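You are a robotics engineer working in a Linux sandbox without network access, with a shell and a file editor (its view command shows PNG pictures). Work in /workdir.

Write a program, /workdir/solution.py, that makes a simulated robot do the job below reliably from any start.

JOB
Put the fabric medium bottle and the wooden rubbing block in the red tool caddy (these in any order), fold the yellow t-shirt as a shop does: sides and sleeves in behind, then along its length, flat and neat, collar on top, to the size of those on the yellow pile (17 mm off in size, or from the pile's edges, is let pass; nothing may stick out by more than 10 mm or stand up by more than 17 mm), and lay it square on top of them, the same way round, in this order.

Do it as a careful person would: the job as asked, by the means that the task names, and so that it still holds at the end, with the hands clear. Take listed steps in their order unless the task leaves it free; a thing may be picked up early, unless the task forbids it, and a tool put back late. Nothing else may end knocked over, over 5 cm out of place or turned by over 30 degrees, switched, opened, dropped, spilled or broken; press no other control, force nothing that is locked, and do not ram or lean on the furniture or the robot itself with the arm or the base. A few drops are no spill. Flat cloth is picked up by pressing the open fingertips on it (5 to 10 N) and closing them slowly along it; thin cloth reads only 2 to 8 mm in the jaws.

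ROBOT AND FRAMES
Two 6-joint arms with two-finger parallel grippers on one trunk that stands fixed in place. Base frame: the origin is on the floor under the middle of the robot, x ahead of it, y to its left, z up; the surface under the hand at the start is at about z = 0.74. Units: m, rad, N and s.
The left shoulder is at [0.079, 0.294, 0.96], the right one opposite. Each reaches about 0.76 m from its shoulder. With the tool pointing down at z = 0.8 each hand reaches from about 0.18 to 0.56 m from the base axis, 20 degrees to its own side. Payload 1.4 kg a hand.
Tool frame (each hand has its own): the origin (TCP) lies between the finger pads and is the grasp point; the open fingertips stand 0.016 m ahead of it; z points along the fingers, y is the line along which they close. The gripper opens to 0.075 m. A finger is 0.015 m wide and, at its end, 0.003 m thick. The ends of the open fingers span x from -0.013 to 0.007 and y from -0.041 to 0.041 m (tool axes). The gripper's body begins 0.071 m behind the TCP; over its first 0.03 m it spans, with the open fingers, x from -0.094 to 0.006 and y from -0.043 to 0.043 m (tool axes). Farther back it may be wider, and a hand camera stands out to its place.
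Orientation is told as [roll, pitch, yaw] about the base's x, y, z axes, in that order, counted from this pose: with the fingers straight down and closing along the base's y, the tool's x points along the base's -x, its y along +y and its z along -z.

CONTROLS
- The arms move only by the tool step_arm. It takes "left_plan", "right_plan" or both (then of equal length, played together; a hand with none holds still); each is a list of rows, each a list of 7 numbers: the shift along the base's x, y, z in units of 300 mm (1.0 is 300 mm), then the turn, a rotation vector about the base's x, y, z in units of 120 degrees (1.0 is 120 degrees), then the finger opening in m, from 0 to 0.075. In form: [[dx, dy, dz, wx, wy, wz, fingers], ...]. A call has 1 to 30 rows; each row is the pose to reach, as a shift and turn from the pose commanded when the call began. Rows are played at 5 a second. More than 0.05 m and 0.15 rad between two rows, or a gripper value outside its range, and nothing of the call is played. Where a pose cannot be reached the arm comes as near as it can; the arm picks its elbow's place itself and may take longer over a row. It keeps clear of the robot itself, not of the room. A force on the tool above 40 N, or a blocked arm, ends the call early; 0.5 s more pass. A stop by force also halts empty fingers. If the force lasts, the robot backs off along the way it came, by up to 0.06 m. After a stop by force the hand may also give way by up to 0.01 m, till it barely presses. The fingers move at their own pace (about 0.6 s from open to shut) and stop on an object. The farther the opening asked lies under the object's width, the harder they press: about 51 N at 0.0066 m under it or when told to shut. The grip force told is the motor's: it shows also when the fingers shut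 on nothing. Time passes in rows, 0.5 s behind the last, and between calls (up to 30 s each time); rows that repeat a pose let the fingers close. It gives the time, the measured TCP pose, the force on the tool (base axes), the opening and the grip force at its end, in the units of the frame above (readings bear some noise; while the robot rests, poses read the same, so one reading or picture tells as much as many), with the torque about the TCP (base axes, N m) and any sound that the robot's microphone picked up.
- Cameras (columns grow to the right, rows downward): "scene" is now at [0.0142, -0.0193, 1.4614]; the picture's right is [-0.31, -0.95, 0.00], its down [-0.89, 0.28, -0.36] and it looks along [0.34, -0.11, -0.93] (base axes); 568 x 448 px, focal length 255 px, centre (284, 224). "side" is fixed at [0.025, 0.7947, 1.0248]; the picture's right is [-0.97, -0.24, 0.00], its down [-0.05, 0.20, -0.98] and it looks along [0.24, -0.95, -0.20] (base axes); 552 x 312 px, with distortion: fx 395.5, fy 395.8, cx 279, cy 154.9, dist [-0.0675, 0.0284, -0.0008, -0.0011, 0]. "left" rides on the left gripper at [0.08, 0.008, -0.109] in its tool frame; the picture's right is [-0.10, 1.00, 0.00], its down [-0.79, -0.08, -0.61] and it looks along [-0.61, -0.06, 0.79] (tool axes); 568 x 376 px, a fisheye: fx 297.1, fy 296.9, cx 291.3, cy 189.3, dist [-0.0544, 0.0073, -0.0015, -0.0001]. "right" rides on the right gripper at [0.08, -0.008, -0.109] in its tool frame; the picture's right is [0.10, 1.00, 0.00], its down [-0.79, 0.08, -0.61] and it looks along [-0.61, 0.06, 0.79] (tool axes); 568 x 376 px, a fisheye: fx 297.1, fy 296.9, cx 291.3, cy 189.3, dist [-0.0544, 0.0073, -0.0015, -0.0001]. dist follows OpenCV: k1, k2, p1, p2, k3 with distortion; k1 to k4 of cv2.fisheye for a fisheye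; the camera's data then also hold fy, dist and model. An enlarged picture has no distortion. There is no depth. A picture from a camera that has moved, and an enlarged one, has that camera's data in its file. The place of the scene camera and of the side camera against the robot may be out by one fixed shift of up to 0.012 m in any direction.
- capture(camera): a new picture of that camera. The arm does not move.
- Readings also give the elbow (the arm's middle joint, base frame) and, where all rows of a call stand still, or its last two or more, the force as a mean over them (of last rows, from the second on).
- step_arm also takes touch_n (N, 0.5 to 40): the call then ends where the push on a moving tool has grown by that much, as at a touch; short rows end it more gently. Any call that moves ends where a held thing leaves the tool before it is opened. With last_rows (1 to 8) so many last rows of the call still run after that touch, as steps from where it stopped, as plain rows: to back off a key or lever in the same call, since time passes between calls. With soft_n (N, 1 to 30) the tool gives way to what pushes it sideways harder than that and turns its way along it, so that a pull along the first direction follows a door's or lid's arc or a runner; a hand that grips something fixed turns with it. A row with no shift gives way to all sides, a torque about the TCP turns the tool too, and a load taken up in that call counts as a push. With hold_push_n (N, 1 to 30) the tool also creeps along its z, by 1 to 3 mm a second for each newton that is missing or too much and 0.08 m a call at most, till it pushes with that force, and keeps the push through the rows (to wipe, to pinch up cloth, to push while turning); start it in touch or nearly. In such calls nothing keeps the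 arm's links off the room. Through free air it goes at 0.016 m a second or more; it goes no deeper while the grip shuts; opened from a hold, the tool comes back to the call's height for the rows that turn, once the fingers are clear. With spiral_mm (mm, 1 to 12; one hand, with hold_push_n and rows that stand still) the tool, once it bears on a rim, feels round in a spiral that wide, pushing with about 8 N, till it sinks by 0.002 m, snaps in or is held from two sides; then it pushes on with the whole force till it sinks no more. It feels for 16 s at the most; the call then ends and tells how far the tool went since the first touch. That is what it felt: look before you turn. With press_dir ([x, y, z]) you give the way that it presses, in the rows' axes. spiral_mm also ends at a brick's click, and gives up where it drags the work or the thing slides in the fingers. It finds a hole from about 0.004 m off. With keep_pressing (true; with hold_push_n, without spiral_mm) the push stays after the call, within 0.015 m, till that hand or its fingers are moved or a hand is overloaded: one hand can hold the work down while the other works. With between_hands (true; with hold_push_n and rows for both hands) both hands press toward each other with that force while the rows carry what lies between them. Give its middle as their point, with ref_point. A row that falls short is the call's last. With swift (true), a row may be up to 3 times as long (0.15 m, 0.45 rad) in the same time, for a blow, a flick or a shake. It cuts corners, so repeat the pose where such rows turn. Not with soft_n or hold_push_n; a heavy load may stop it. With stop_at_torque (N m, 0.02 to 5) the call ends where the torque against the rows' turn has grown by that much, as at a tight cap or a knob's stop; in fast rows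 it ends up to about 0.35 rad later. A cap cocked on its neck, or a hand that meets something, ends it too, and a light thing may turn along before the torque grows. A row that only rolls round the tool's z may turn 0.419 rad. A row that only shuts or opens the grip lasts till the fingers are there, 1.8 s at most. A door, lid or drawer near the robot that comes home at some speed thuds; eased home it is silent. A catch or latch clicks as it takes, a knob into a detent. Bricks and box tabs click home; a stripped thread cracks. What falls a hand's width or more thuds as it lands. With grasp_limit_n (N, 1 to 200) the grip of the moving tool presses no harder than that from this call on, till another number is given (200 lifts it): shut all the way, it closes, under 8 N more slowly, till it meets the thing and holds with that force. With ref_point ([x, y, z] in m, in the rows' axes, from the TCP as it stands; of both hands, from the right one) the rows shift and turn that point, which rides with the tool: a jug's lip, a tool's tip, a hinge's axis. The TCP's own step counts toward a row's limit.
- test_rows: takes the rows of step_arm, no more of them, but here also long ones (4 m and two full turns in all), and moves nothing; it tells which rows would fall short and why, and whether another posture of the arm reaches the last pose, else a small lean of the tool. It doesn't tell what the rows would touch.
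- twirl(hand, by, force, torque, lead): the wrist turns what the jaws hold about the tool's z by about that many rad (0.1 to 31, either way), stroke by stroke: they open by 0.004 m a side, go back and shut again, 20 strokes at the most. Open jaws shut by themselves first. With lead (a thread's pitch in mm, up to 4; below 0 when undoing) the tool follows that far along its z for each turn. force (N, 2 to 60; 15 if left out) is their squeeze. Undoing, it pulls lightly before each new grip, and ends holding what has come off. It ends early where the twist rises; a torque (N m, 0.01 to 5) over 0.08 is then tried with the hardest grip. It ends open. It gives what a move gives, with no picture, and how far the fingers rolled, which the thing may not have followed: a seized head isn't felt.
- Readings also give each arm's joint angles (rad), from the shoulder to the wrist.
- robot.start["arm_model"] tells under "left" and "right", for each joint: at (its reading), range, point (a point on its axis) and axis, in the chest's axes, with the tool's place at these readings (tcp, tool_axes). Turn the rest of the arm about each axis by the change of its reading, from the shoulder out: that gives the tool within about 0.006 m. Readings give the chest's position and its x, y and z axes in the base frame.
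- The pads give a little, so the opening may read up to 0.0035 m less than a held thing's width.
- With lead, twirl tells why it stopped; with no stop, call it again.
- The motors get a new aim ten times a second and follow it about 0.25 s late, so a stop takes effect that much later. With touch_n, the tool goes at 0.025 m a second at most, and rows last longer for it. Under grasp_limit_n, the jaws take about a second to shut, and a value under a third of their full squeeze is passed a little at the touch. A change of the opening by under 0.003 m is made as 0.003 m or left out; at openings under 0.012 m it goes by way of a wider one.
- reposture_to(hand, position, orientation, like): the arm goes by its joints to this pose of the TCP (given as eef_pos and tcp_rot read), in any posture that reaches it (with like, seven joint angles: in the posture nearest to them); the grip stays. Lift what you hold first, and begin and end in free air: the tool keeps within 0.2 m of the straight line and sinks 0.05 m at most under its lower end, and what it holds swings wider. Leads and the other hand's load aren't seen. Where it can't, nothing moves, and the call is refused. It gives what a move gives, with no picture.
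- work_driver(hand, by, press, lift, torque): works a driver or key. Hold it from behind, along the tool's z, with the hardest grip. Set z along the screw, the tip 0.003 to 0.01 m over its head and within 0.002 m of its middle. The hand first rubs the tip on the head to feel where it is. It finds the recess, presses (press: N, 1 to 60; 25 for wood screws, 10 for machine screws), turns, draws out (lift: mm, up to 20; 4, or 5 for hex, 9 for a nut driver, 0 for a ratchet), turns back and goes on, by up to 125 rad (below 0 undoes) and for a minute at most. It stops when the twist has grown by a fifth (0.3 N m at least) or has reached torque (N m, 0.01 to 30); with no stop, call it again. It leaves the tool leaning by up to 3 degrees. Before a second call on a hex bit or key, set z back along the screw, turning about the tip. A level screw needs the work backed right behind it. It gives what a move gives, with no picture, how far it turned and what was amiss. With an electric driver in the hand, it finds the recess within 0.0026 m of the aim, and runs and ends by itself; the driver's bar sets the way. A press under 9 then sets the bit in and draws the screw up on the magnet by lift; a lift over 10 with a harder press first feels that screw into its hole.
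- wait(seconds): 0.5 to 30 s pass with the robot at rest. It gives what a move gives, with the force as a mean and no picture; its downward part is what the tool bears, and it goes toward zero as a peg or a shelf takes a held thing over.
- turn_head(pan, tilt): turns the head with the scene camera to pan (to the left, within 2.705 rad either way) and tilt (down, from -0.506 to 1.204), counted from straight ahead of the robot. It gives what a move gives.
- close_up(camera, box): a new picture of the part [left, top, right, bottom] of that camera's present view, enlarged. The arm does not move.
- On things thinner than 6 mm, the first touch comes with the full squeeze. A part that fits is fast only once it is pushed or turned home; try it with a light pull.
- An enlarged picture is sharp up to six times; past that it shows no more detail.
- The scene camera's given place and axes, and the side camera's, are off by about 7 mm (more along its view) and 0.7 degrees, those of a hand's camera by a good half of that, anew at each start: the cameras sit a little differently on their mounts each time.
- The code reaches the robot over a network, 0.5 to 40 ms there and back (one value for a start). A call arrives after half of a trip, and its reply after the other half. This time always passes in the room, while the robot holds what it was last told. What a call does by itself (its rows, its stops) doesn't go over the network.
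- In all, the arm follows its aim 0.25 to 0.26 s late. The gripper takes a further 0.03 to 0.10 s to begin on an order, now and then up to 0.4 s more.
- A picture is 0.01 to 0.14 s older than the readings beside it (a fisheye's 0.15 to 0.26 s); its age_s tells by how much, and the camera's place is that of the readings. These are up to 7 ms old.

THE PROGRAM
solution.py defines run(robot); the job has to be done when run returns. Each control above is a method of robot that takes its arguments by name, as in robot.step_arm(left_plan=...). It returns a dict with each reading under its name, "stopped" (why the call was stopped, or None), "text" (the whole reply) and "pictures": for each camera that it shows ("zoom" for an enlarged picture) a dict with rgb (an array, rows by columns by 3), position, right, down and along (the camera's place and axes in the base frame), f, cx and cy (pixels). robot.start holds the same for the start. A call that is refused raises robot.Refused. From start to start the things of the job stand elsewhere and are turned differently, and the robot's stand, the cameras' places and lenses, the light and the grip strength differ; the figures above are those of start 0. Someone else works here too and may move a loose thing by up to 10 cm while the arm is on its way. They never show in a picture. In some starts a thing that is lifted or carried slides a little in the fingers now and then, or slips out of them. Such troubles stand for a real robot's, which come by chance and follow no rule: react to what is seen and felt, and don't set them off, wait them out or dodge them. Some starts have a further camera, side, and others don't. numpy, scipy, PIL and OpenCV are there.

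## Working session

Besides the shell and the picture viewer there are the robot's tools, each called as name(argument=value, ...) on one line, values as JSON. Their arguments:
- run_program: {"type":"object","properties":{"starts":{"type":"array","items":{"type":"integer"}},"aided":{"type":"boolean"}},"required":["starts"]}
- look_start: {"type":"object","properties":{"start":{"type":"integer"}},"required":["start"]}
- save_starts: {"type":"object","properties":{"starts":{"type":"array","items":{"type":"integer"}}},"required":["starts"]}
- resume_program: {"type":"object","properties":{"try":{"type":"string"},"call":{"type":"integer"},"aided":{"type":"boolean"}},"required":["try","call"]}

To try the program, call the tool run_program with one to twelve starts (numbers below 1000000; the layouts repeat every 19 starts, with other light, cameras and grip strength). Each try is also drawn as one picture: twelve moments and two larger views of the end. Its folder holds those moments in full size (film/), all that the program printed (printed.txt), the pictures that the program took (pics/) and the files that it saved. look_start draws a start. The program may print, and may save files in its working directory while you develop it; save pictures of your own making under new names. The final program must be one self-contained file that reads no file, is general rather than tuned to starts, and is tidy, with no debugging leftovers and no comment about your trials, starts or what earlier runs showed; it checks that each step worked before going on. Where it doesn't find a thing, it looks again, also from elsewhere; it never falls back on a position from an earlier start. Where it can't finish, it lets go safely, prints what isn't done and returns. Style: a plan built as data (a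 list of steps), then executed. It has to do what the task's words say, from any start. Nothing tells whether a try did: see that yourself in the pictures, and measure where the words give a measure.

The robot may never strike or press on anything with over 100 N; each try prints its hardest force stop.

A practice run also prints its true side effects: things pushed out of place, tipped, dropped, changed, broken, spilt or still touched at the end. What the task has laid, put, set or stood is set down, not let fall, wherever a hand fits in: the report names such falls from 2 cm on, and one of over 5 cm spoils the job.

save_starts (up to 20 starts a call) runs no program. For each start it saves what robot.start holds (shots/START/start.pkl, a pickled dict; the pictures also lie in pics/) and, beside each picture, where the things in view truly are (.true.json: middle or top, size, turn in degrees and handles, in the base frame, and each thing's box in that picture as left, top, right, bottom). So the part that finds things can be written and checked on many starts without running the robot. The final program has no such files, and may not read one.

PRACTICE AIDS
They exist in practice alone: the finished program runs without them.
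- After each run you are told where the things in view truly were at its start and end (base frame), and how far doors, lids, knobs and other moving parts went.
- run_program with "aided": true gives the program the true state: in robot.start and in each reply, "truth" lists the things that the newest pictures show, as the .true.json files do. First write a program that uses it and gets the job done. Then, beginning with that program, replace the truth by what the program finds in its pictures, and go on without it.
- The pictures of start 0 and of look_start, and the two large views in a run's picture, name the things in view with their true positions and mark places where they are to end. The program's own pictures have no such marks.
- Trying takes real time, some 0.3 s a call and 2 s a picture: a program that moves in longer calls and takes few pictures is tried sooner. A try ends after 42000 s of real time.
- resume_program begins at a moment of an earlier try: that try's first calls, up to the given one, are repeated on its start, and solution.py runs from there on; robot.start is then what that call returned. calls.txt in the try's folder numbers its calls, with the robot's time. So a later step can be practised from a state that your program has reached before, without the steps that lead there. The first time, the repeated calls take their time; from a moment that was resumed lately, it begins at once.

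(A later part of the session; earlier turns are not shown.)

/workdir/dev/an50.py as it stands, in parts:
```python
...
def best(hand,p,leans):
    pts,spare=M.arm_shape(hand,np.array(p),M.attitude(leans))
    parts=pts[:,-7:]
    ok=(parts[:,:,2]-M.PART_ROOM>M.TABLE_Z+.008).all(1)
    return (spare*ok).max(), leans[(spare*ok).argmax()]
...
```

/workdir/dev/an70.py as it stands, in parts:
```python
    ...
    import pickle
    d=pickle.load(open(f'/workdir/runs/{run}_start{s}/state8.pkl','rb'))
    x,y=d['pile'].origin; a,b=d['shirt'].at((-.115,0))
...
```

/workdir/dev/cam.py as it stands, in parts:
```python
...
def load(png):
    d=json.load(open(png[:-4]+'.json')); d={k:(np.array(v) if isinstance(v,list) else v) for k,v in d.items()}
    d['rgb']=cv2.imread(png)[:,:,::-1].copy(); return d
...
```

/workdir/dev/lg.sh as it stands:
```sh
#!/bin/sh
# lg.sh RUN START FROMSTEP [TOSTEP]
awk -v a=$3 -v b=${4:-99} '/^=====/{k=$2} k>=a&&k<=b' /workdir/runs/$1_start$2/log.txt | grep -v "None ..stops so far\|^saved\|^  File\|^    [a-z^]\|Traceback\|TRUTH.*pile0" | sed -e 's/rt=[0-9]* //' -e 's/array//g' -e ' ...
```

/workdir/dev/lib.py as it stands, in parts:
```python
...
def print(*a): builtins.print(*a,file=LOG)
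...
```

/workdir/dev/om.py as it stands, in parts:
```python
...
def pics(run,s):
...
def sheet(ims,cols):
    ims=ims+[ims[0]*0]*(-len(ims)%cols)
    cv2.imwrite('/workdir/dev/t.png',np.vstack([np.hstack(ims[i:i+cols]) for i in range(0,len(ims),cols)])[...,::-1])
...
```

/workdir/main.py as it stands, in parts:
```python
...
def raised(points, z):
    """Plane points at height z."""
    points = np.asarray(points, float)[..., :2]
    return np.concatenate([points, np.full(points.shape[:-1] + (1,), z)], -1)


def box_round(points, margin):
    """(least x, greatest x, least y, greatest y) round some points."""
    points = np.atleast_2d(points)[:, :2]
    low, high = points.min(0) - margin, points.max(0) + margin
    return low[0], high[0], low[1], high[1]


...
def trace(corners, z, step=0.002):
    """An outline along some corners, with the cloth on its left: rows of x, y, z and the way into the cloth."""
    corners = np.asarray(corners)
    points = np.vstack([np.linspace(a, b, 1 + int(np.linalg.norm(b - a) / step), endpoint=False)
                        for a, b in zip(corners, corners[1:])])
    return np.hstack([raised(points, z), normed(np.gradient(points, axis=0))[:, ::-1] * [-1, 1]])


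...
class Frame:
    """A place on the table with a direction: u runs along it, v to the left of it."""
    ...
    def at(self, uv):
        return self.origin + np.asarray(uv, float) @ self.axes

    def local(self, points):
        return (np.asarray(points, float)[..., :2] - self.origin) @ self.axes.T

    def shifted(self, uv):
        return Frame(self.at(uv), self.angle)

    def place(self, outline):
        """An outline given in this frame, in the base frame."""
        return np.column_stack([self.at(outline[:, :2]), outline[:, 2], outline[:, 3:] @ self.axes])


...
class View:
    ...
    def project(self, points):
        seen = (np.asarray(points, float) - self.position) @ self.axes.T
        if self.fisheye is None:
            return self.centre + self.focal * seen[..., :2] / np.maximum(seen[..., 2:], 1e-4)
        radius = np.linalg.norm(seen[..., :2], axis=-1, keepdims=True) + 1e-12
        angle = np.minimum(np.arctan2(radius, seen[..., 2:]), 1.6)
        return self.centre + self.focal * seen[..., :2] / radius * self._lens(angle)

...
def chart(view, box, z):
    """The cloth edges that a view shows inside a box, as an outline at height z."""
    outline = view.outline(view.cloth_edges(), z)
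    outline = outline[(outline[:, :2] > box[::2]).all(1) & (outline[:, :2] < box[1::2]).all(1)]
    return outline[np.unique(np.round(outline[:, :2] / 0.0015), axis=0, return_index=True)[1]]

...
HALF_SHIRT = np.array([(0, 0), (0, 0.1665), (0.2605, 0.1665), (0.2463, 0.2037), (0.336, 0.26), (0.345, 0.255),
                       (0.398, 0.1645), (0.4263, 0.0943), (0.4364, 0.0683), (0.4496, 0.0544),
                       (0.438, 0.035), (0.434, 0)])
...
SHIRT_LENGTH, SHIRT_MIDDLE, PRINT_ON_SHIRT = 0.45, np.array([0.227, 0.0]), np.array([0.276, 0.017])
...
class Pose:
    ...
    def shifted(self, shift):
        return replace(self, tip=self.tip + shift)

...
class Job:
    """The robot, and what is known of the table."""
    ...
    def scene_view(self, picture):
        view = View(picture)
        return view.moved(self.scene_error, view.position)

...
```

View /workdir/dev/t1.png

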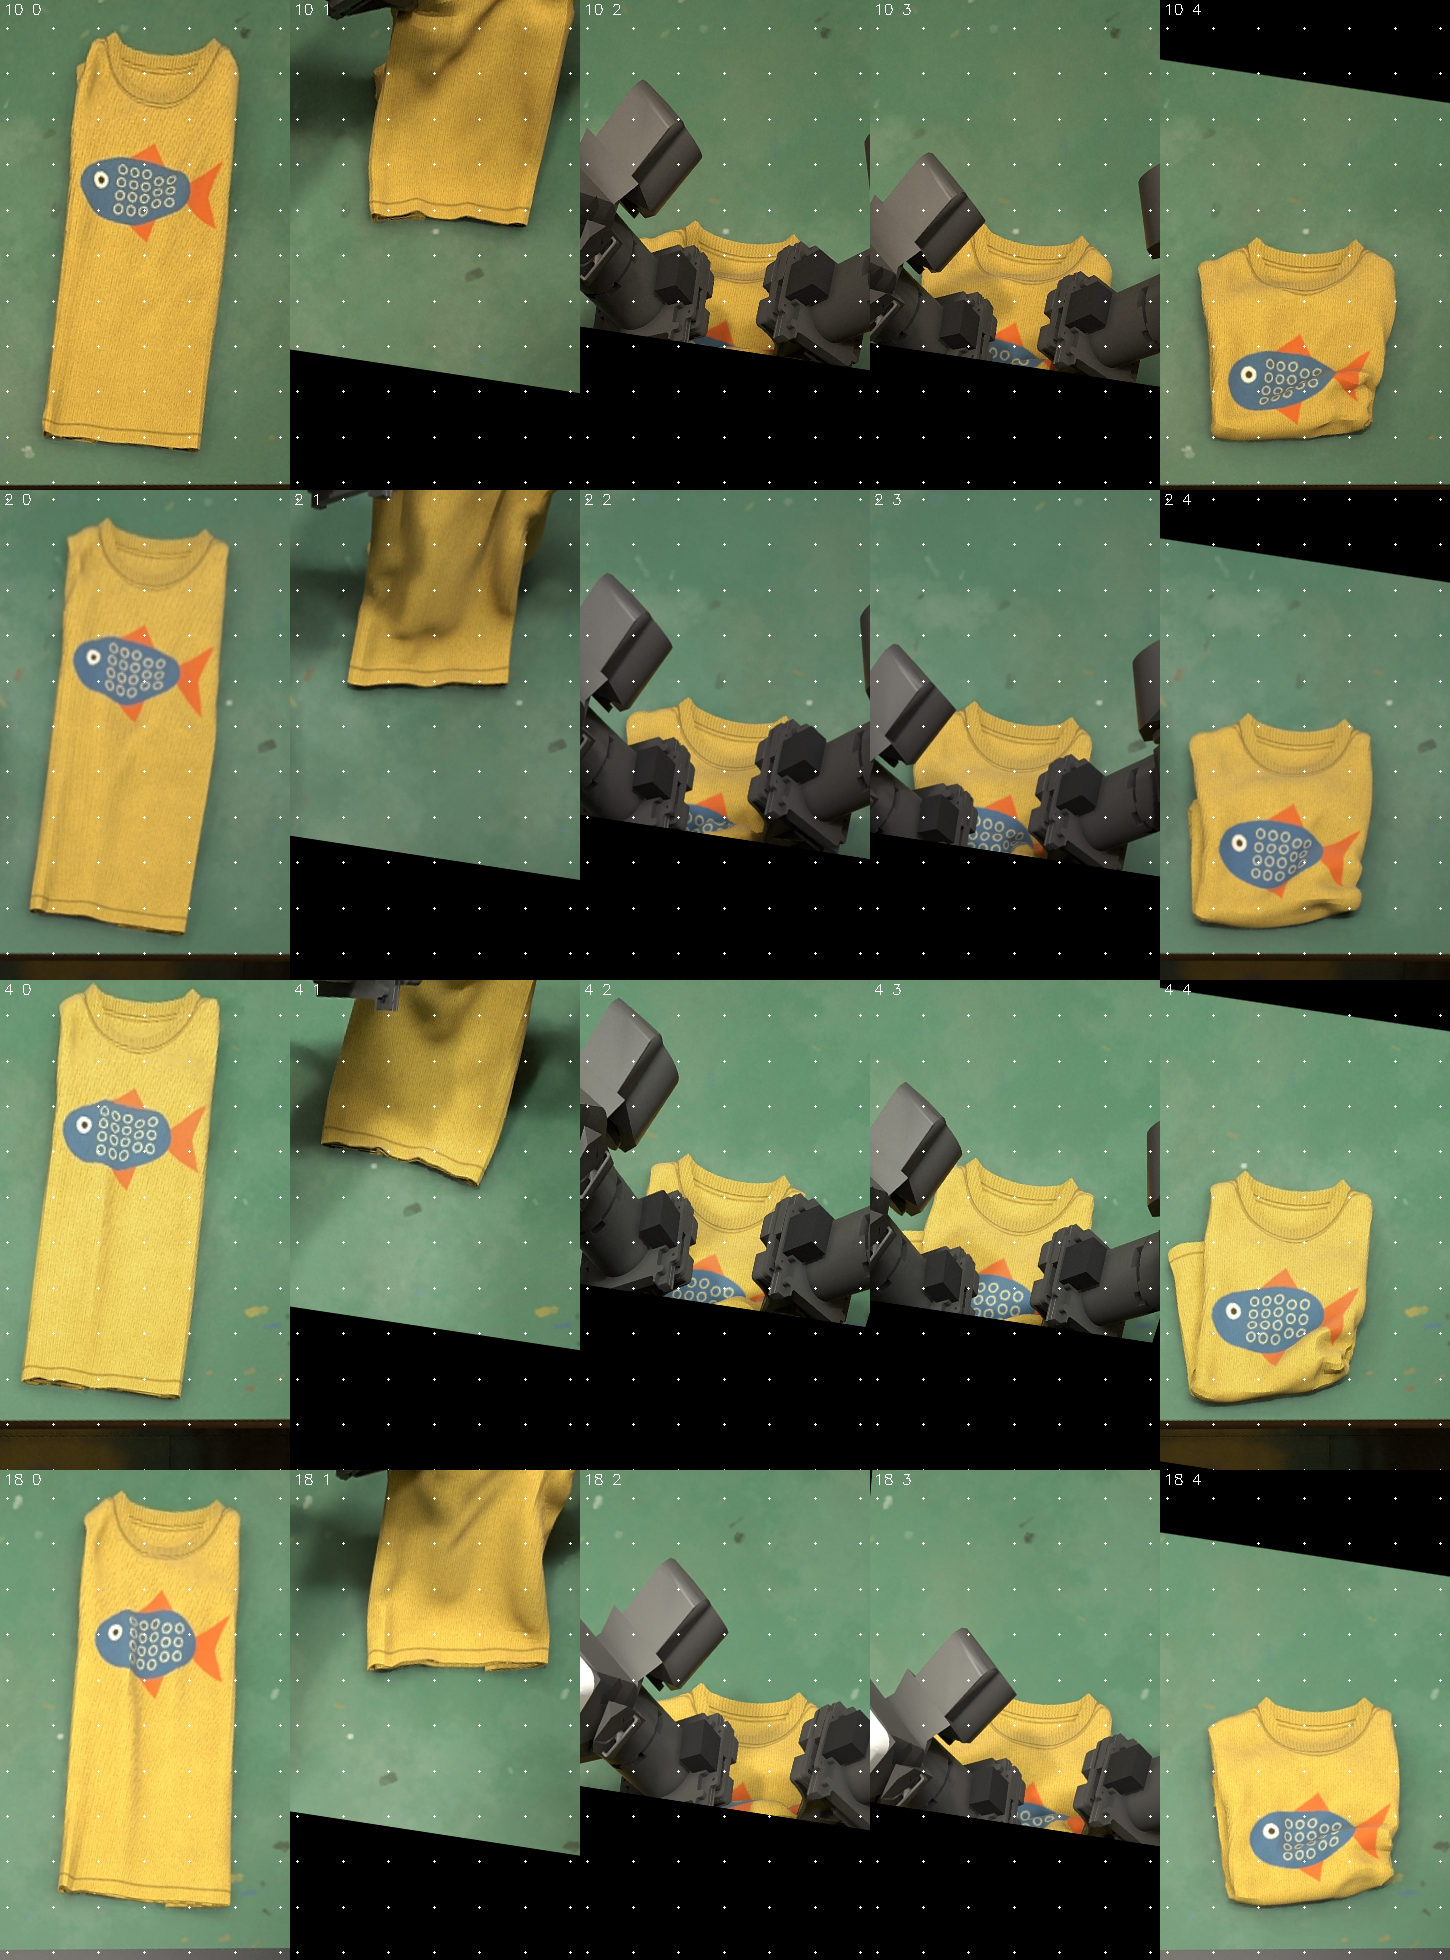

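View /workdir/dev/t.png

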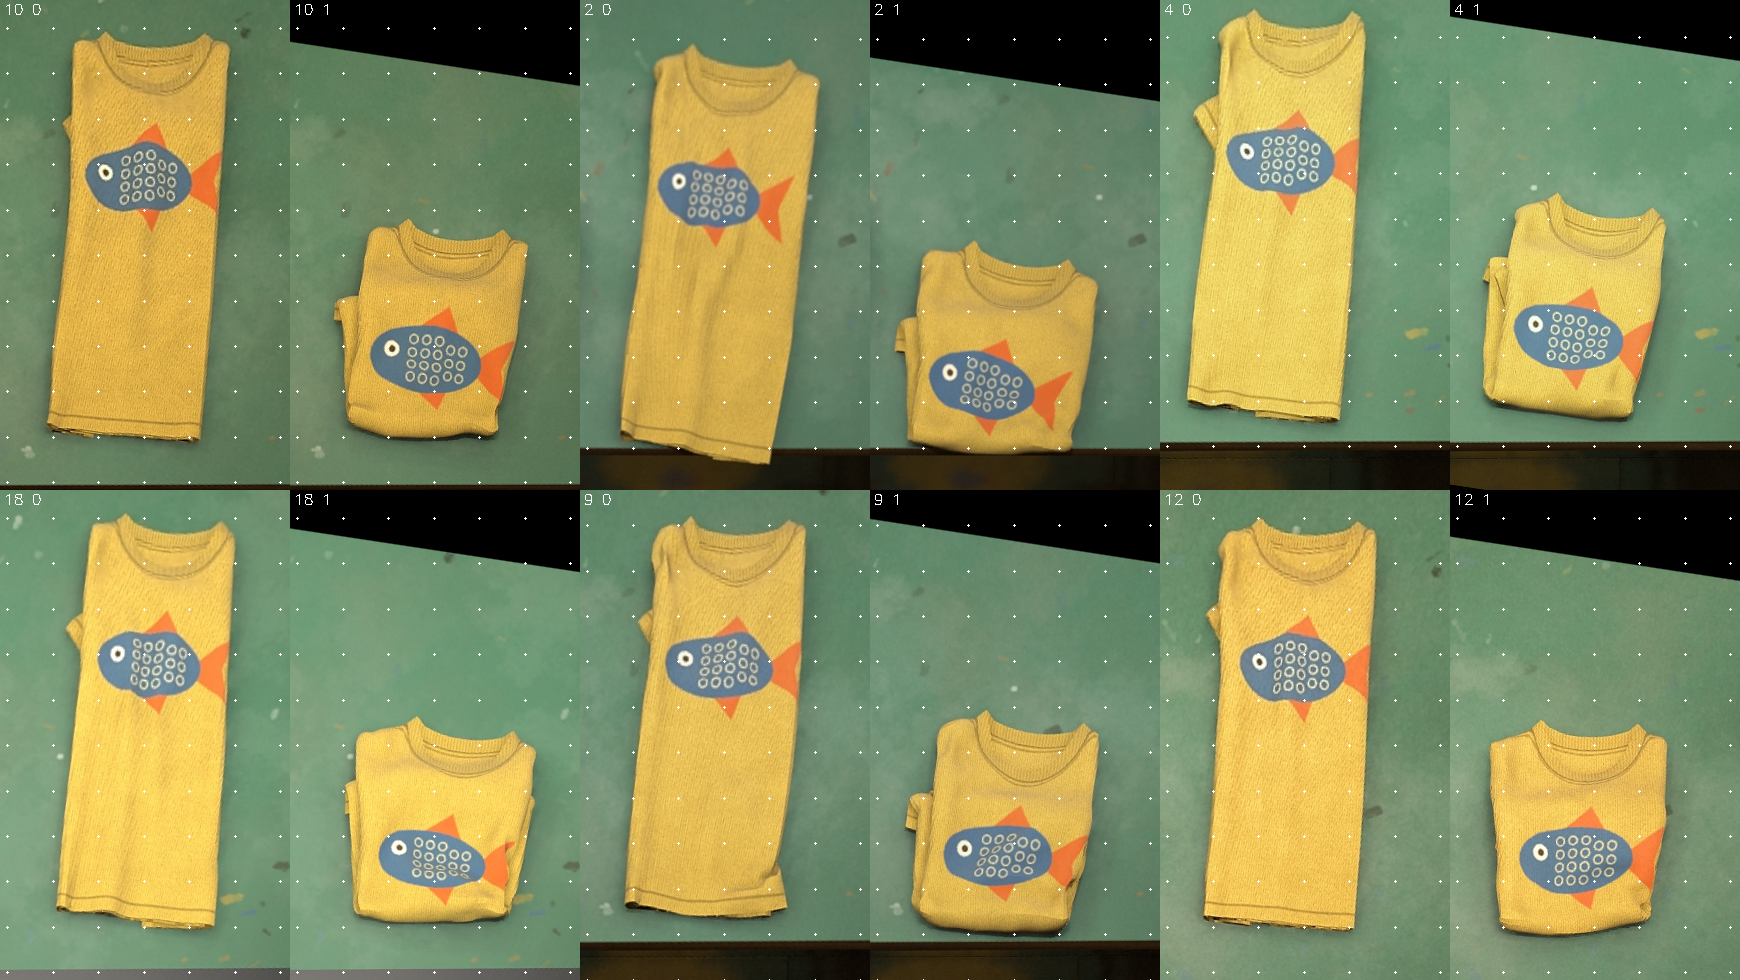

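```bash
cd /workdir; python3 - <<'EOF'
import re
for run,s in (('034',9),('034',18),('035',18),('035',12),('035',4)):
    last=(0,0); out=[]; t=0; rt=0
    for l in open(f'runs/{run}_start{s}/log.txt'):
        m=re.match(r'#\d+ t=(\S+) rt=(\d+)',l)
        if m:
            rt=int(m.group(2))
            if m.group(1)!='None': t=float(m.group(1))
        if l.startswith('saved') or l.startswith('FAILED'):
            out.append(f'{t-last[0]:.0f}s/{(rt-last[1])/60:.0f}m'); last=(t,rt)
    print(run,s,*out)
EOF
W=175 dev/lg.sh 035 4 6 6 | head -70; grep -h "TRUTH.*pile" runs/035_start12/log.txt | cut -c1-110 | uniq | sed -n 1,60p | awk '!s[$0]++' | head -30
```

```text
034 9 17s/1m 29s/1m 26s/1m 15s/4m 12s/5m 31s/10m 54s/16m 19s/4m 38s/2m 38s/13m 28s/3m
034 18 17s/1m 28s/1m 24s/1m 12s/3m 14s/6m 24s/8m 32s/10m 20s/5m 36s/2m 42s/16m 127s/13m
035 18 17s/1m 28s/2m 23s/2m 11s/4m 14s/6m 26s/22m 36s/26m 20s/6m 37s/3m 47s/21m 128s/27m
035 12 17s/1m 27s/2m 24s/2m 13s/4m 11s/5m 29s/21m 35s/26m 20s/6m 22s/1m 49s/23m 111s/27m
035 4 17s/1m 26s/2m 26s/2m 14s/6m 14s/5m 29s/28m 36s/22m 53s/16m 20s/2m 36s/15m 118s/25m
===== 6 fold the shirt along its length
#107 look<see_folded close_up
width 0.1690443142585893 Frame(origin=([ 0.7578, -0.1682]), angle=np.float64(-6.157793388366518)) [[-0. 0.0015]
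 [-0.1643 0.0151]]
#109 t=130.4 move<approach n=19 L p=[ 0.5483 -0.0884 0.8103] e=[5 1 0] lean=[-86 46 1] F=[-12.2, 6.4, 0.4] w=0.0446 g=0.0
#109 t=130.4 move<approach n=19 R p=[ 0.5317 -0.1953 0.8121] e=[0 4 2] lean=[77 36 0] F=[-7.6, 0.4, 0.4] w=0.0446 g=0.1
#110 sight<home_in capture
 > register (([-4.4, -2.1, -0.4, 0.4, 1.3, 0.1]), 498)
#111 sight<home_in capture
 > register (([-1.5, 5.6, 1.3, 0. , 0.4, -0.2]), 810)
#113 t=131.6 move<approach n=2 L p=[ 0.5371 -0.0904 0.789 ] e=[-1 1 1] lean=[-86 44 0] F=[-5.4, 3.5, 1.5] w=0.0446 g=0.0
#113 t=131.6 move<approach n=2 R p=[ 0.5258 -0.2007 0.7873] e=[-5 2 1] lean=[77 36 1] F=[-0.9, -0.5, 2.9] w=0.0446 g=0.1
#114 t=132.6 press_on<pinch n=2 L p=[ 0.5352 -0.09 0.7589] e=[-3 1 1] lean=[-86 44 1] F=[1.2, -1.0, 2.2] w=0.0446 g=0.0
#114 t=132.6 press_on<pinch n=2 R p=[ 0.5273 -0.2027 0.7567] e=[-3 0 1] lean=[77 36 2] F=[-7.6, 0.5, 2.9] w=0.0446 g=0.0
#115 t=133.8 touch_down<press_on n=3 L p=[ 0.5389 -0.0926 0.7542] e=[ 1 -1 6] lean=[-86 44 2] F=[-8.1, 4.8, 7.3] w=0.0446 g=0.0
#115 t=133.8 touch_down<press_on n=3 R p=[ 0.5285 -0.201 0.7512] e=[-2 2 6] lean=[78 36 2] F=[-2.5, -0.7, 5.5] w=0.0446 g=0.5
#116 t=134.9 touch_down<press_on n=3 L p=[ 0.54 -0.0937 0.7499] e=[ 2 -3 6] lean=[-86 45 2] F=[-8.7, 6.2, 6.7] w=0.0446 g=0.1
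#116 t=134.9 touch_down<press_on n=3 R p=[ 0.5284 -0.2003 0.7489] e=[-2 2 6] lean=[78 37 2] F=[-5.5, 0.5, 8.6] w=0.0446 g=0.2
#117 sight<pinch capture
 > register (([ 0.1, -0.1, 0.1, -0. , -0. , -0. ]), 184)
#118 sight<pinch capture
 > register (([ 0.6, -0.1, 0.7, 0.1, -0. , -0. ]), 212)
misses {'left': ([-0.003 , -0.0041, 0. ]), 'right': ([-0.0023, -0.0013, 0. ])}
held {'left': ([-0.2207, 0.0464]), 'right': ([-0.2198, -0.0534])}
#119 t=140.7 grip<pinch n=1 L p=[ 0.5434 -0.0983 0.7492] e=[ 6 -7 6] lean=[-87 46 3] F=[1.4, 1.0, 8.8] w=0.007 g=13.7
#119 t=140.7 grip<pinch n=1 R p=[ 0.5335 -0.1977 0.7495] e=[2 5 6] lean=[78 38 1] F=[4.2, -1.4, 8.1] w=0.0046 g=53.3
HOOK top
#121 t=144.4 move<carry_cloth n=14 L p=[ 0.6721 -0.1099 0.8947] e=[ -4 1 -10] lean=[-92 50 48] F=[0.3, -0.1, 2.8] w=0.0065 g=11.0
#121 t=144.4 move<carry_cloth n=14 R p=[ 0.6585 -0.2143 0.8975] e=[-7 0 -7] lean=[ 72 45 -16] F=[-6.3, 0.2, -2.3] w=0.0044 g=52.7
#122 fold_length close_up
#123 look<fold_length close_up
#124 t=145.5 fold_length wait {'seconds': 0.5}
TRUTH top yellow t-shirt {'centre': [0.663, -0.159, 0.807], 'corners': [[0.548, -0.205, 0.752], [0.756, -0.252, 0.748], [0.765, -0.121, 0.742], [0.597, -0.038, 0.746]], 'top_z
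TRUTH top pile {'centre': [0.444, -0.469, 0.771], 'yaw': -92.0, 'tilt': 0}
#126 t=150.5 move<carry_cloth n=20 L p=[ 0.3905 -0.0781 0.7979] e=[-3 2 -5] lean=[-99 38 -1] F=[0.4, 0.7, 2.7] w=0.0061 g=8.7
#126 t=150.5 move<carry_cloth n=20 R p=[ 0.376 -0.1839 0.803 ] e=[-6 0 0] lean=[78 36 1] F=[0.2, -0.8, 2.7] w=0.0044 g=53.4
#127 look<follow_collar close_up
ALIGN [-0.1864 -0.0327] -9.66932076487739
#129 t=151.9 move<carry_cloth n=4 L p=[ 0.3634 -0.0763 0.7706] e=[-1 0 -7] lean=[-99 38 0] F=[6.6, -3.2, -2.6] w=0.0061 g=9.0
#129 t=151.9 move<carry_cloth n=4 R p=[ 0.3689 -0.1791 0.7776] e=[-2 1 0] lean=[78 36 0] F=[0.9, -1.2, 2.8] w=0.0044 g=52.8
#130 look<follow_collar close_up
ALIGN [-0.1903 -0.0308] -8.995662241432335
#132 t=153.2 move<carry_cloth n=3 L p=[ 0.3422 -0.0794 0.7549] e=[ 5 -2 -4] lean=[-99 39 1] F=[4.7, -1.6, 1.4] w=0.0061 g=8.8
#132 t=153.2 move<carry_cloth n=3 R p=[ 0.3589 -0.1764 0.759 ] e=[-1 2 0] lean=[79 36 0] F=[1.0, -2.1, 3.7] w=0.0044 g=53.2
#134 t=154.3 move<let_go n=3 L p=[ 0.3244 -0.0775 0.7822] e=[ 3 -2 -7] lean=[-99 39 1] F=[4.9, -3.3, -2.3] w=0.0241 g=0.0
#134 t=154.3 move<let_go n=3 R p=[ 0.3489 -0.1743 0.788 ] e=[ 5 2 -1] lean=[78 37 -1] F=[3.7, -0.1, -2.7] w=0.0243 g=0.1
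#136 t=159.1 move<park n=20 L p=[0.3804 0.4181 1.1097] e=[ 0 -2 -10] lean=[14 60 0] F=[-1.9, -2.2, -4.6] w=0.045 g=0.1
#136 t=159.1 move<park n=20 R p=[ 0.418 -0.4161 1.2759] e=[-2 4 -4] lean=[-14 79 -1] F=[-2.7, 0.1, -4.0] w=0.0454 g=0.1
#137 t=159.9 park<let_go reposture_to {'hand': 'left', 'position': [0.36066961217712, 0.42052497644265935, 1.1374981082646995], 'orientation': [-2.7755575615628914e-17, -1.047
#138 t=160.6 park<let_go reposture_to {'hand': 'right', 'position': [0.4149087061406329, -0.41546648737663777, 1.2637788609855847], 'orientation': [1.942890293094024e-16, -1.3
HOOK folded
#139 fold_length close_up
#140 t=161.6 fold_length wait {'seconds': 0.5}
TRUTH folded yellow t-shirt {'centre': [0.418, -0.128, 0.753], 'corners': [[0.345, -0.207, 0.754], [0.53, -0.234, 0.746], [0.547, -0.06, 0.746], [0.324, -0.036, 0.747]], 'top_
TRUTH folded pile {'centre': [0.444, -0.469, 0.771], 'yaw': -92.0, 'tilt': 0}
errors {'left': ([ 14.4, -10.1, -5.6, 0.9, -0.2, -0.2, 2.5, -1.6, -1.3]), 'right': ([-13.6, -3.4, -0.5, -0.1, -0.2, -0.5, -2.7, -1.2, 1.6])}
TRUTH (last seen) yellow t-shirt {'centre': [0.418, -0.128, 0.753], 'corners': [[0.345, -0.207, 0.754], [0.53, -0.234, 0.746], [0.547, -0.06, 0.746], [0.324, -0.036, 0.747]], 
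TRUTH (last seen) pile {'centre': [0.444, -0.469, 0.771], 'yaw': -92.0, 'tilt': 0}
TRUTH (last seen) pile {'centre': [0.345, -0.611, 0.771], 'yaw': -85.0, 'tilt': 0}
TRUTH (last seen) pile0 {'centre': [0.357, -0.604, 0.75], 'yaw': -87.0, 'tilt': 0}
TRUTH strip pile {'centre': [0.345, -0.611, 0.771], 'yaw': -85.0, 'tilt': 0}
TRUTH strip pile0 {'centre': [0.357, -0.604, 0.75], 'yaw': -87.0, 'tilt': 0}
TRUTH top pile {'centre': [0.345, -0.611, 0.771], 'yaw': -85.0, 'tilt': 0}
TRUTH top pile0 {'centre': [0.357, -0.604, 0.75], 'yaw': -87.0, 'tilt': 0}
TRUTH folded pile {'centre': [0.345, -0.611, 0.771], 'yaw': -85.0, 'tilt': 0}
TRUTH folded pile0 {'centre': [0.357, -0.604, 0.75], 'yaw': -87.0, 'tilt': 0}
TRUTH pushed pile {'centre': [0.345, -0.611, 0.771], 'yaw': -85.0, 'tilt': 0}
TRUTH pushed pile0 {'centre': [0.357, -0.604, 0.75], 'yaw': -87.0, 'tilt': 0}
TRUTH (last seen) pile {'centre': [0.361, -0.092, 0.771], 'yaw': -92.0, 'tilt': 0}
TRUTH (last seen) pile0 {'centre': [0.368, -0.12, 0.75], 'yaw': -95.0, 'tilt': 0}
TRUTH over pile {'centre': [0.361, -0.092, 0.771], 'yaw': -92.0, 'tilt': 0}
TRUTH over pile0 {'centre': [0.368, -0.12, 0.75], 'yaw': -95.0, 'tilt': 0}
TRUTH laid pile {'centre': [0.36, -0.092, 0.771], 'yaw': -92.0, 'tilt': 0}
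TRUTH laid pile0 {'centre': [0.368, -0.12, 0.75], 'yaw': -95.0, 'tilt': 0}
TRUTH done pile {'centre': [0.36, -0.092, 0.771], 'yaw': -92.0, 'tilt': 0}
TRUTH done pile0 {'centre': [0.368, -0.12, 0.75], 'yaw': -95.0, 'tilt': 0}
TRUTH (last seen) pile {'centre': [0.36, -0.092, 0.771], 'yaw': -92.0, 'tilt': 0}
TRUTH home pile {'centre': [0.339, -0.407, 0.771], 'yaw': -92.0, 'tilt': 0}
TRUTH home pile0 {'centre': [0.351, -0.409, 0.75], 'yaw': -96.0, 'tilt': 0}
TRUTH home pile {'centre': [0.319, -0.591, 0.771], 'yaw': -91.0, 'tilt': 0}
TRUTH home pile0 {'centre': [0.33, -0.591, 0.75], 'yaw': -95.0, 'tilt': 0}
TRUTH home pile {'centre': [0.313, -0.629, 0.771], 'yaw': -91.0, 'tilt': 0}
TRUTH home pile0 {'centre': [0.324, -0.626, 0.75], 'yaw': -94.0, 'tilt': 0}
TRUTH home pile {'centre': [0.312, -0.633, 0.771], 'yaw': -89.0, 'tilt': 0}
TRUTH home pile0 {'centre': [0.323, -0.628, 0.75], 'yaw': -92.0, 'tilt': 0}
TRUTH home pile {'centre': [0.311, -0.636, 0.771], 'yaw': -88.0, 'tilt': 0}
TRUTH home pile0 {'centre': [0.321, -0.631, 0.75], 'yaw': -91.0, 'tilt': 0}
TRUTH  pile {'centre': [0.311, -0.636, 0.771], 'yaw': -88.0, 'tilt': 0}
```

```bash
cd /workdir; python3 - <<'EOF'
import ast,numpy as np
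np.set_printoptions(precision=0,suppress=True,linewidth=200)
for s in (10,2,4,18,12):
    for l in open(f'runs/035_start{s}/log.txt'):
        if l.startswith('TRUTH') and 'yellow t-shirt' in l and l.split()[1] in('strip','top','folded','over','laid','done'):
            t=ast.literal_eval(l[l.index('{'):]); o=np.array(t['own_corners'])*1000; n=np.array(t['neck'])*1000
            print(s,f'{l.split()[1]:7}','hem sep %4.0f slv sep %4.0f'%(np.linalg.norm((o[0]-o[1])[1]),np.linalg.norm((o[2]-o[3])[1])),'hem',o[0]-[0,0,740],o[1]-[0,0,740],'slv',o[2]-[0,0,740],o[3]-[0,0,740],'neck',n-[0,0,740])
    print()
EOF
diff dev/src_034/f_fold.py src/f_fold.py | head -120; ls runs
```

```text
10 strip   hem sep   40 slv sep  123 hem [243. -92.   2.] [ 243. -132.    1.] slv [583. -88.   1.] [ 582. -211.   15.] neck [ 665. -165.    2.]
10 top     hem sep   48 slv sep   85 hem [ 488. -134.    2.] [ 491. -182.    2.] slv [ 568. -127.    9.] [ 600. -212.   13.] neck [ 668. -180.    2.]
10 folded  hem sep   45 slv sep   73 hem [ 367. -110.    1.] [ 372. -155.    1.] slv [392. -95.  18.] [ 403. -168.   18.] neck [ 449. -146.    2.]
10 over    hem sep   48 slv sep   62 hem [486. -77.   2.] [ 479. -125.    1.] slv [487. -61.  30.] [ 488. -123.   31.] neck [528. -93.   2.]
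10 over    hem sep   59 slv sep   61 hem [486. -74.  18.] [ 483. -133.   15.] slv [449. -62.  51.] [ 449. -123.   54.] neck [488. -93.  23.]
10 over    hem sep   59 slv sep   61 hem [484. -77.  26.] [ 479. -136.   25.] slv [442. -63.  51.] [ 439. -124.   55.] neck [485. -95.  34.]
10 laid    hem sep   69 slv sep   59 hem [443. -63.  55.] [ 441. -132.   51.] slv [391. -54.  51.] [ 390. -113.   53.] neck [437. -81.  54.]
10 done    hem sep   69 slv sep   58 hem [443. -63.  55.] [ 442. -132.   51.] slv [391. -55.  51.] [ 391. -113.   53.] neck [438. -81.  53.]

2 strip   hem sep   35 slv sep  132 hem [288. -99.   2.] [ 275. -134.    1.] slv [611. -78.   1.] [ 622. -210.    9.] neck [ 702. -165.    2.]
2 top     hem sep   41 slv sep   69 hem [ 544. -131.    2.] [ 542. -172.    1.] slv [ 588. -141.   35.] [ 648. -210.   13.] neck [ 704. -180.    2.]
2 folded  hem sep   38 slv sep   52 hem [ 389. -105.    1.] [ 387. -143.    1.] slv [ 393. -111.   11.] [ 447. -163.    4.] neck [ 491. -143.    2.]
2 over    hem sep   36 slv sep   14 hem [ 480. -127.    2.] [ 467. -163.    1.] slv [ 451. -128.   45.] [ 487. -142.   26.] neck [ 504. -109.   15.]
2 over    hem sep   39 slv sep   15 hem [ 467. -127.   35.] [ 475. -166.   32.] slv [ 408. -129.   46.] [ 451. -144.   51.] neck [ 468. -111.   40.]
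2 over    hem sep   40 slv sep   17 hem [ 460. -132.   45.] [ 466. -172.   43.] slv [ 399. -131.   46.] [ 439. -148.   53.] neck [ 462. -117.   49.]
2 laid    hem sep   44 slv sep    1 hem [ 438. -133.   56.] [ 442. -177.   51.] slv [ 376. -133.   46.] [ 404. -134.   56.] neck [ 424. -103.   56.]
2 done    hem sep   43 slv sep    1 hem [ 438. -134.   55.] [ 442. -177.   51.] slv [ 375. -134.   46.] [ 402. -135.   56.] neck [ 423. -104.   56.]

4 strip   hem sep   33 slv sep  128 hem [330. -95.   2.] [ 331. -128.    2.] slv [672. -80.   1.] [ 651. -208.    5.] neck [ 749. -161.    2.]
4 top     hem sep   50 slv sep  124 hem [ 587. -106.    2.] [ 581. -156.    2.] slv [ 656. -106.   12.] [ 687. -230.   52.] neck [ 751. -174.    2.]
4 folded  hem sep   50 slv sep  129 hem [492. -80.   3.] [ 466. -130.    1.] slv [466. -73.  10.] [ 453. -202.   22.] neck [ 546. -150.    2.]
4 over    hem sep  102 slv sep  127 hem [491. -29.  18.] [ 509. -131.    2.] slv [475. -25.  41.] [ 481. -152.   64.] neck [ 541. -102.    2.]
4 over    hem sep  108 slv sep  126 hem [453. -23.  48.] [ 484. -131.   40.] slv [428. -22.  51.] [ 427. -148.   70.] neck [492. -98.  22.]
4 over    hem sep  109 slv sep  126 hem [445. -23.  49.] [ 475. -132.   44.] slv [420. -23.  51.] [ 414. -149.   68.] neck [487. -98.  29.]
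4 laid    hem sep  108 slv sep  126 hem [402. -10.  69.] [ 440. -118.   71.] slv [378. -13.  67.] [ 377. -139.   85.] neck [459. -79.  73.]
4 done    hem sep  109 slv sep  124 hem [408.  -9.  48.] [ 447. -118.   43.] slv [384. -12.  51.] [ 385. -136.   68.] neck [460. -72.  43.]

18 strip   hem sep   75 slv sep  117 hem [249. -99.   2.] [ 235. -174.    1.] slv [570. -79.   1.] [ 572. -196.    5.] neck [ 668. -165.    2.]
18 top     hem sep   87 slv sep   74 hem [ 502. -121.    2.] [ 494. -208.    2.] slv [ 571. -112.   48.] [ 610. -186.   19.] neck [ 676. -182.    2.]
18 folded  hem sep   87 slv sep   69 hem [359. -97.   1.] [ 352. -184.    1.] slv [351. -86.  19.] [ 400. -155.    7.] neck [ 449. -151.    2.]
18 over    hem sep   89 slv sep   65 hem [489. -36.   2.] [ 473. -125.    1.] slv [456. -28.  56.] [489. -93.  31.] neck [527. -85.   2.]
18 over    hem sep   91 slv sep   66 hem [480. -34.  37.] [ 488. -125.   18.] slv [408. -27.  52.] [449. -93.  54.] neck [484. -86.  24.]
18 over    hem sep   94 slv sep   66 hem [475. -35.  44.] [ 487. -129.   29.] slv [399. -28.  51.] [439. -94.  54.] neck [484. -87.  35.]
18 laid    hem sep   98 slv sep   64 hem [432. -34.  51.] [ 450. -132.   48.] slv [355. -29.  51.] [396. -93.  56.] neck [444. -86.  48.]
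18 done    hem sep   99 slv sep   63 hem [429. -32.  51.] [ 449. -131.   48.] slv [354. -28.  51.] [394. -91.  56.] neck [442. -83.  49.]

12 strip   hem sep   40 slv sep  122 hem [252. -86.   2.] [ 270. -126.    1.] slv [611. -99.   1.] [ 583. -221.   12.] neck [ 682. -154.    2.]
12 top     hem sep   46 slv sep   81 hem [ 487. -129.    2.] [ 524. -175.    2.] slv [ 567. -131.    7.] [ 610. -212.   26.] neck [ 683. -176.    2.]
12 folded  hem sep   44 slv sep   81 hem [351. -94.   2.] [ 391. -138.    1.] slv [399. -91.   4.] [ 392. -172.   23.] neck [ 468. -140.    2.]
12 over    hem sep   53 slv sep   75 hem [478. -49.   2.] [ 519. -102.    4.] slv [490. -47.  29.] [ 488. -122.   45.] neck [540. -78.   2.]
12 over    hem sep   70 slv sep   75 hem [479. -24.  35.] [487. -94.  38.] slv [449. -42.  49.] [ 441. -117.   56.] neck [496. -74.  24.]
12 over    hem sep   73 slv sep   76 hem [472. -21.  40.] [481. -94.  47.] slv [441. -40.  49.] [ 433. -116.   56.] neck [493. -73.  34.]
12 laid    hem sep   68 slv sep   75 hem [414.   6.  38.] [439. -62.  50.] slv [386. -18.  50.] [397. -93.  56.] neck [449. -37.  43.]
12 done    hem sep   68 slv sep   75 hem [414.   6.  37.] [440. -62.  49.] slv [386. -18.  50.] [397. -93.  56.] neck [449. -36.  43.]

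86c86
< NEAREST_HEM, STRIP_ANGLE, STRIP_Y = 0.245, -5.0, -0.04
---
> HEM_RANGE, STRIP_ANGLE, STRIP_Y = (0.245, 0.303), -5.0, -0.04
90,91c90,91
< ZIGZAG = [(-0.06, 0.355)] * 4 + [(0.025, 0.316), (0.147, 0.234), (0.217, 0.166),
<                                  (0.184, 0.166), (0.095, 0.052), (0.06, 0.026), (RIDGE, 0.012)]
---
> ZIGZAG = [(-0.06, 0.355)] * 4 + [(0.025, 0.316), (0.158, 0.236), (0.235, 0.172),
>                                  (0.196, 0.172), (0.1, 0.055), (0.06, 0.026), (RIDGE, 0.012)]
149c149
<     crease = Frame(np.array([max(job.table_edge + 0.005, NEAREST_HEM), STRIP_Y]), STRIP_ANGLE)
---
>     crease = Frame(np.array([np.clip(job.table_edge + 0.02, *HEM_RANGE), STRIP_Y]), STRIP_ANGLE)
161d160
<     job.hook("reversal")
263c262,264
< TUCKING = [(0.005, 0.035), (0.06, 0.115), (0.135, 0.162), (0.06, 0.152), (-0.1, 0.15), (-0.14, 0.1), (-0.165, 0.04), (-0.19, 0.016)]
---
> TUCKING = [(0.005, 0.035), (0.06, 0.115), (0.135, 0.162), (0.06, 0.152), (-0.1, 0.15), (-0.135, 0.1), (-0.15, 0.06)]
> # The last steps of the way as (length, height); before each, the collar half is turned into line.
> ALIGNING = [(0.018, 0.035), (0.017, 0.016)]
277a279,294
> def follow_collar(job, held, z):
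>     """Sets the frame of the held shirt by where the hands are and where its collar is seen, at height z."""
>     grip = np.mean(list(held.values()), 0)
>     hands = np.mean([job.arms.measured(hand).tip[:2] for hand in HANDS], 0)
>     guess = Frame(hands, job.shirt.angle).shifted(job.marks[0] - grip - (RIDGE, 0))
>     collar = find_collar(job.look(box_round(guess.origin, 0.14)), guess, z)
>     job.shirt = frame_through([job.marks[0], grip], [collar, hands])
> 
> 
> def draw_to(job, goal, z):
>     """Moves the hands, at height z, as the held shirt has to move to lie at goal."""
>     carry_cloth(job, {hand: [replace(aim, tip=raised(goal.at(job.shirt.local(aim.tip)), z))]
>                       for hand, aim in job.arms.aim.items()}, 0.012)
>     job.shirt = goal
> 
> 
282c299
<     held = pinch_across(job, -FOLD_FROM_COLLAR, outline, FOUR_PLIES)
---
>     strip, held = job.shirt, pinch_across(job, -FOLD_FROM_COLLAR, outline, FOUR_PLIES)
284c301
<     ways = {hand: [held_pose(hand, job.shirt.at((u - FOLD_FROM_COLLAR, held[hand][1] + 0.002 * side)), CLOTH_Z + height)
---
>     ways = {hand: [held_pose(hand, strip.at((u - FOLD_FROM_COLLAR, held[hand][1] + 0.002 * side)), CLOTH_Z + height)
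286,288c303,310
<     carry_cloth(job, ways, 0.03)
<     let_go(job, HANDS, -job.shirt.axes[0])
<     job.shirt = job.shirt.shifted((TUCKING[-1][0] - RIDGE, 0))
---
>     carry_cloth(job, {hand: way[:3] for hand, way in ways.items()}, 0.03)
>     job.hook("top")
>     carry_cloth(job, {hand: way[3:] for hand, way in ways.items()}, 0.03)
>     for step, height in ALIGNING:
>         follow_collar(job, held, CLOTH_Z + 0.003)
>         print("ALIGN", strip.local(job.shirt.origin), job.shirt.angle - strip.angle)
>         draw_to(job, strip.shifted((strip.local(job.shirt.origin)[0] - step, 0)), CLOTH_Z + height)
>     let_go(job, HANDS, -strip.axes[0])
362,364c384,387
< FOLD_PINCH, DRAG_TILT = 0.026, 15
< # The way of the held fold over the pile as (distance short of where it is thought to end, height).
< DRAWING = [(0.14, 0.04), (0.04, 0.034), (0.005, 0.018)]
---
> FOLD_PINCH = 0.026
> # The way of the held fold as (distance short of where it is thought to end, height over the pile, tilt of the
> # hands), in stretches. It runs so high that the shirt's ends climb the pile's edge without pushing it along.
> DRAWING = [[(0.215, 0.055, 15), (0.17, 0.09, 15), (0.1, 0.09, 15)], [(0.06, 0.09, 15), (0.035, 0.065, 8)], [(0.012, 0.024, 0)]]
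382c405
<     arms, length, pile_end = job.arms, job.packet_length, near_end(job)
---
>     length, pile_end = job.packet_length, near_end(job)
385,397c408,415
<     ways = {}
<     for hand, side in SIDES.items():
<         u, v = held[hand] + (0, 0.002 * side)
<         ways[hand] = [held_pose(hand, job.shirt.at((u - back, v)), CLOTH_Z + height, tilt)
<                       for back, height, tilt in ((0.002, 0.035, 0), (0.025, 0.075, DRAG_TILT))]
<         ways[hand] += [held_pose(hand, job.pile.at((length / 2 + u + RIDGE + short, v)), PILE_Z + height, DRAG_TILT)
<                        for short, height in DRAWING]
<     carry_cloth(job, ways, 0.02)
<     grip = np.mean(list(held.values()), 0)
<     job.shirt = job.pile.shifted((length / 2 + 0.025, 0))
<     for first in (True, False, False):
<         view = pile_view(job)
<         fit = fit_outline(view, job.pile, pile_end, least=60) if first else None
---
>     ways = {hand: [held_pose(hand, job.shirt.at(held[hand]), CLOTH_Z + 0.035)] for hand in HANDS}
>     for stretch in DRAWING:
>         for hand, side in SIDES.items():
>             ways[hand] += [held_pose(hand, job.pile.at(held[hand] + (length / 2 + RIDGE + short, 0.002 * side)), PILE_Z + height, tilt)
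>                            for short, height, tilt in stretch]
>         carry_cloth(job, ways, 0.02)
>         fit = fit_outline(pile_view(job), job.pile, pile_end, least=60)
>         print("DRAWN", job.pile, fit and fit[0])
399,403c417,422
<         hands = np.mean([arms.measured(hand).tip[:2] for hand in HANDS], 0)
<         job.shirt = frame_through([job.marks[0], grip], [find_collar(view, job.shirt.shifted(job.marks[0]), PILE_Z + 0.004), hands])
<         goal = job.pile.shifted((length / 2, 0))
<         print("LAY", job.pile, goal.local(job.shirt.origin), job.shirt.angle - goal.angle, job.shirt.local(hands))
<         job.hook("laid")
---
>         ways = {hand: [] for hand in HANDS}
>         job.hook("over")
>     goal = job.pile.shifted((length / 2, 0))
>     for _ in range(3):
>         follow_collar(job, held, PILE_Z + 0.004)
>         print("LAY", goal.local(job.shirt.origin), job.shirt.angle - goal.angle)
406,408c425,426
<         carry_cloth(job, {hand: [replace(arms.aim[hand], tip=raised(goal.at(job.shirt.local(arms.aim[hand].tip)), PILE_Z + 0.016))]
<                           for hand in HANDS}, 0.012)
<         job.shirt = goal
---
>         draw_to(job, goal, PILE_Z + 0.016)
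>     job.hook("laid")
418c436
< PUSH_GAP, PUSH_DOWN = 0.02, 4
---
> PUSH_GAP, PUSH_DOWN, PUSH_HEIGHT, LONGEST_STROKE = 0.02, 4, 0.008, 0.3
002_start1
003_start0
004_start0
005_start0
005_start1
005_start2
005_start3
005_start4
005_start5
005_start6
005_start7
005_start8
005_start9
006_start0
006_start2
006_start21
006_start23
006_start4
006_start42
007_start0
007_start10
007_start2
007_start21
007_start23
007_start4
008_start10
009_start10
010_start10
011_start1
011_start10
011_start20
011_start25
011_start3
011_start6
012_start0
012_start1
012_start2
012_start3
013_start0
013_start10
013_start18
013_start2
013_start4
013_start7
014_start10
014_start17
014_start18
014_start2
014_start4
014_start7
015_start10
015_start105
015_start29
015_start48
015_start67
015_start86
016_start10
016_start17
016_start18
016_start2
016_start4
016_start9
017_start10
017_start17
017_start18
017_start2
017_start4
017_start9
018_start1
018_start11
018_start12
018_start13
018_start14
018_start15
018_start16
018_start17
018_start33
018_start36
018_start4
018_start8
019_start0
019_start10
019_start14
019_start17
019_start4
019_start9
020_start14
021_start0
021_start10
021_start14
021_start17
021_start4
021_start9
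022_start0
022_start10
022_start14
022_start17
022_start4
022_start9
023_start0
023_start10
023_start14
023_start17
023_start4
023_start9
024_start10
025_start12
025_start13
025_start14
025_start17
025_start2
025_start9
026_start0
026_start10
026_start16
026_start6
027_start1
027_start10
027_start13
027_start18
027_start2
027_start4
028_start10
029_start10
030_start10
031_start1
031_start10
031_start13
031_start18
031_start2
031_start4
032_start10
033_start10
034_start10
034_start12
034_start18
034_start2
034_start4
034_start9
035_start10
035_start12
035_start18
035_start2
035_start4
035_start7
```

```bash
cd /workdir; cat > dev/an72.py <<'EOF'
import sys,pickle,ast,time; sys.path[:0]=['/workdir/dev','/workdir']
from om import *
import main as M
np.set_printoptions(precision=0,suppress=True,linewidth=190)
HALF=np.array([(0.4295,0.086),*HALF_SHIRT[-4:]])-(SHIRT_LENGTH,0)
COLLAR=trace(np.vstack([HALF*[1,-1],HALF[-2::-1]]),0.0)
def match(view,guess,z,reach=0.04):
    edges=chart(view,box_round(guess.origin,0.14),z)
    tree=cKDTree(edges[:,[0,1,3,4]]*[1,1,0.006,0.006]); best=guess
    for step,turn in ((reach/10,6),(0.001,2)):
        n=10 if turn==6 else 4
        shifts=step*np.stack(np.meshgrid(*[np.arange(-n,n+1)]*2),-1).reshape(-1,2); found=[]
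        for a in best.angle+turn*np.arange(-2,3):
            o=Frame(best.origin,a).place(COLLAR[::3])[:,[0,1,3,4]]*[1,1,0.006,0.006]
            c=np.minimum(tree.query(o+np.pad(shifts,((0,0),(0,2)))[:,None],distance_upper_bound=0.006)[0],0.006).mean(1)
            found.append((c.min(),a,best.origin+shifts[c.argmin()]))
        c,a,o=min(found,key=lambda f:f[0]); best=Frame(o,a)
    return best,c
ims=[]
for run,starts in (('035',(10,2,4,18,12)),):
  for s in starts:
    d=pickle.load(open(f'/workdir/runs/{run}_start{s}/state8.pkl','rb'))
    job=M.Job.__new__(M.Job); job.__dict__.update(d)
    P=pics(run,s); fs=[p for p,e in P if e[0]=='9' and e[3:]==('close_up','scene')]
    T=[ast.literal_eval(l[l.index('{'):]) for l in open(f'/workdir/runs/{run}_start{s}/log.txt') if l.startswith(('TRUTH over yellow','TRUTH laid yellow'))]
    for k,t,short,z in ((2,T[1],.05,.765),(4,T[2],.03,.778),(5,None,.015,.786),(6,T[3],0,.79)):
        view=job.scene_view(load(fs[k])); g=job.pile.shifted((.112+short,0)); t0=time.time()
        f,c=match(view,g,z)
        print(s,k,'fit',job.pile.local(f.at((-.016,0)))*1000,round(f.angle-job.pile.angle),'cost',round(c*1000,1),'true',t and (job.pile.local(t['neck'][:2])*1000,t['neck'][2]),round(time.time()-t0,2))
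        im=np.ascontiguousarray(load(fs[k])['rgb']).copy()
        o=f.place(COLLAR); o[:,2]=z; px=view.project(o[:,:3])
        for p in px: cv2.circle(im,tuple(p.astype(int)),1,(255,0,0),-1)
        c0=view.project(raised(g.origin,z)).astype(int); im=np.pad(im,((200,200),(200,200),(0,0)))
        ims.append(np.ascontiguousarray(im[c0[1]+100:c0[1]+340,c0[0]:c0[0]+400]))
sheet(ims,4)
EOF
python3 dev/an72.py
```

```text
10 2 fit [135. -12.] 0 cost 3.5 true (array([140.,  -6.]), 0.763) 0.1
10 4 fit [133. -11.] -2 cost 3.2 true (array([137.,  -8.]), 0.774) 0.07
10 5 fit [112.  -7.] 2 cost 2.5 true None 0.07
10 6 fit [91.  2.] 4 cost 2.5 true (array([89.,  5.]), 0.794) 0.07
2 2 fit [140.  -7.] 12 cost 3.5 true (array([123.,  26.]), 0.78) 0.06
2 4 fit [132. -11.] 8 cost 4.3 true (array([117.,  20.]), 0.789) 0.06
2 5 fit [116.   0.] 0 cost 3.5 true None 0.1
2 6 fit [105.   2.] 0 cost 3.3 true (array([79., 34.]), 0.796) 0.07
4 2 fit [134.   9.] 4 cost 3.3 true (array([133.,  -1.]), 0.762) 0.07
4 4 fit [122.  -7.] 14 cost 3.0 true (array([128.,  -1.]), 0.769) 0.07
4 5 fit [116.  -4.] 10 cost 4.2 true None 0.09
4 6 fit [121.  -6.] 10 cost 3.8 true (array([100.,  18.]), 0.813) 0.08
18 2 fit [132. -15.] 14 cost 3.5 true (array([132.,  -7.]), 0.764) 0.07
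18 4 fit [129. -16.] 8 cost 4.5 true (array([132.,  -8.]), 0.775) 0.07
18 5 fit [115. -16.] 6 cost 2.1 true None 0.07
18 6 fit [ 93. -15.] 6 cost 2.3 true (array([92., -8.]), 0.788) 0.08
12 2 fit [134.  23.] 12 cost 2.8 true (array([139.,  25.]), 0.764) 0.07
12 4 fit [158. -17.] -14 cost 4.4 true (array([136.,  26.]), 0.774) 0.07
12 5 fit [145.   1.] -12 cost 4.4 true None 0.07
12 6 fit [82. -1.] 0 cost 4.4 true (array([90., 60.]), 0.783) 0.07
```

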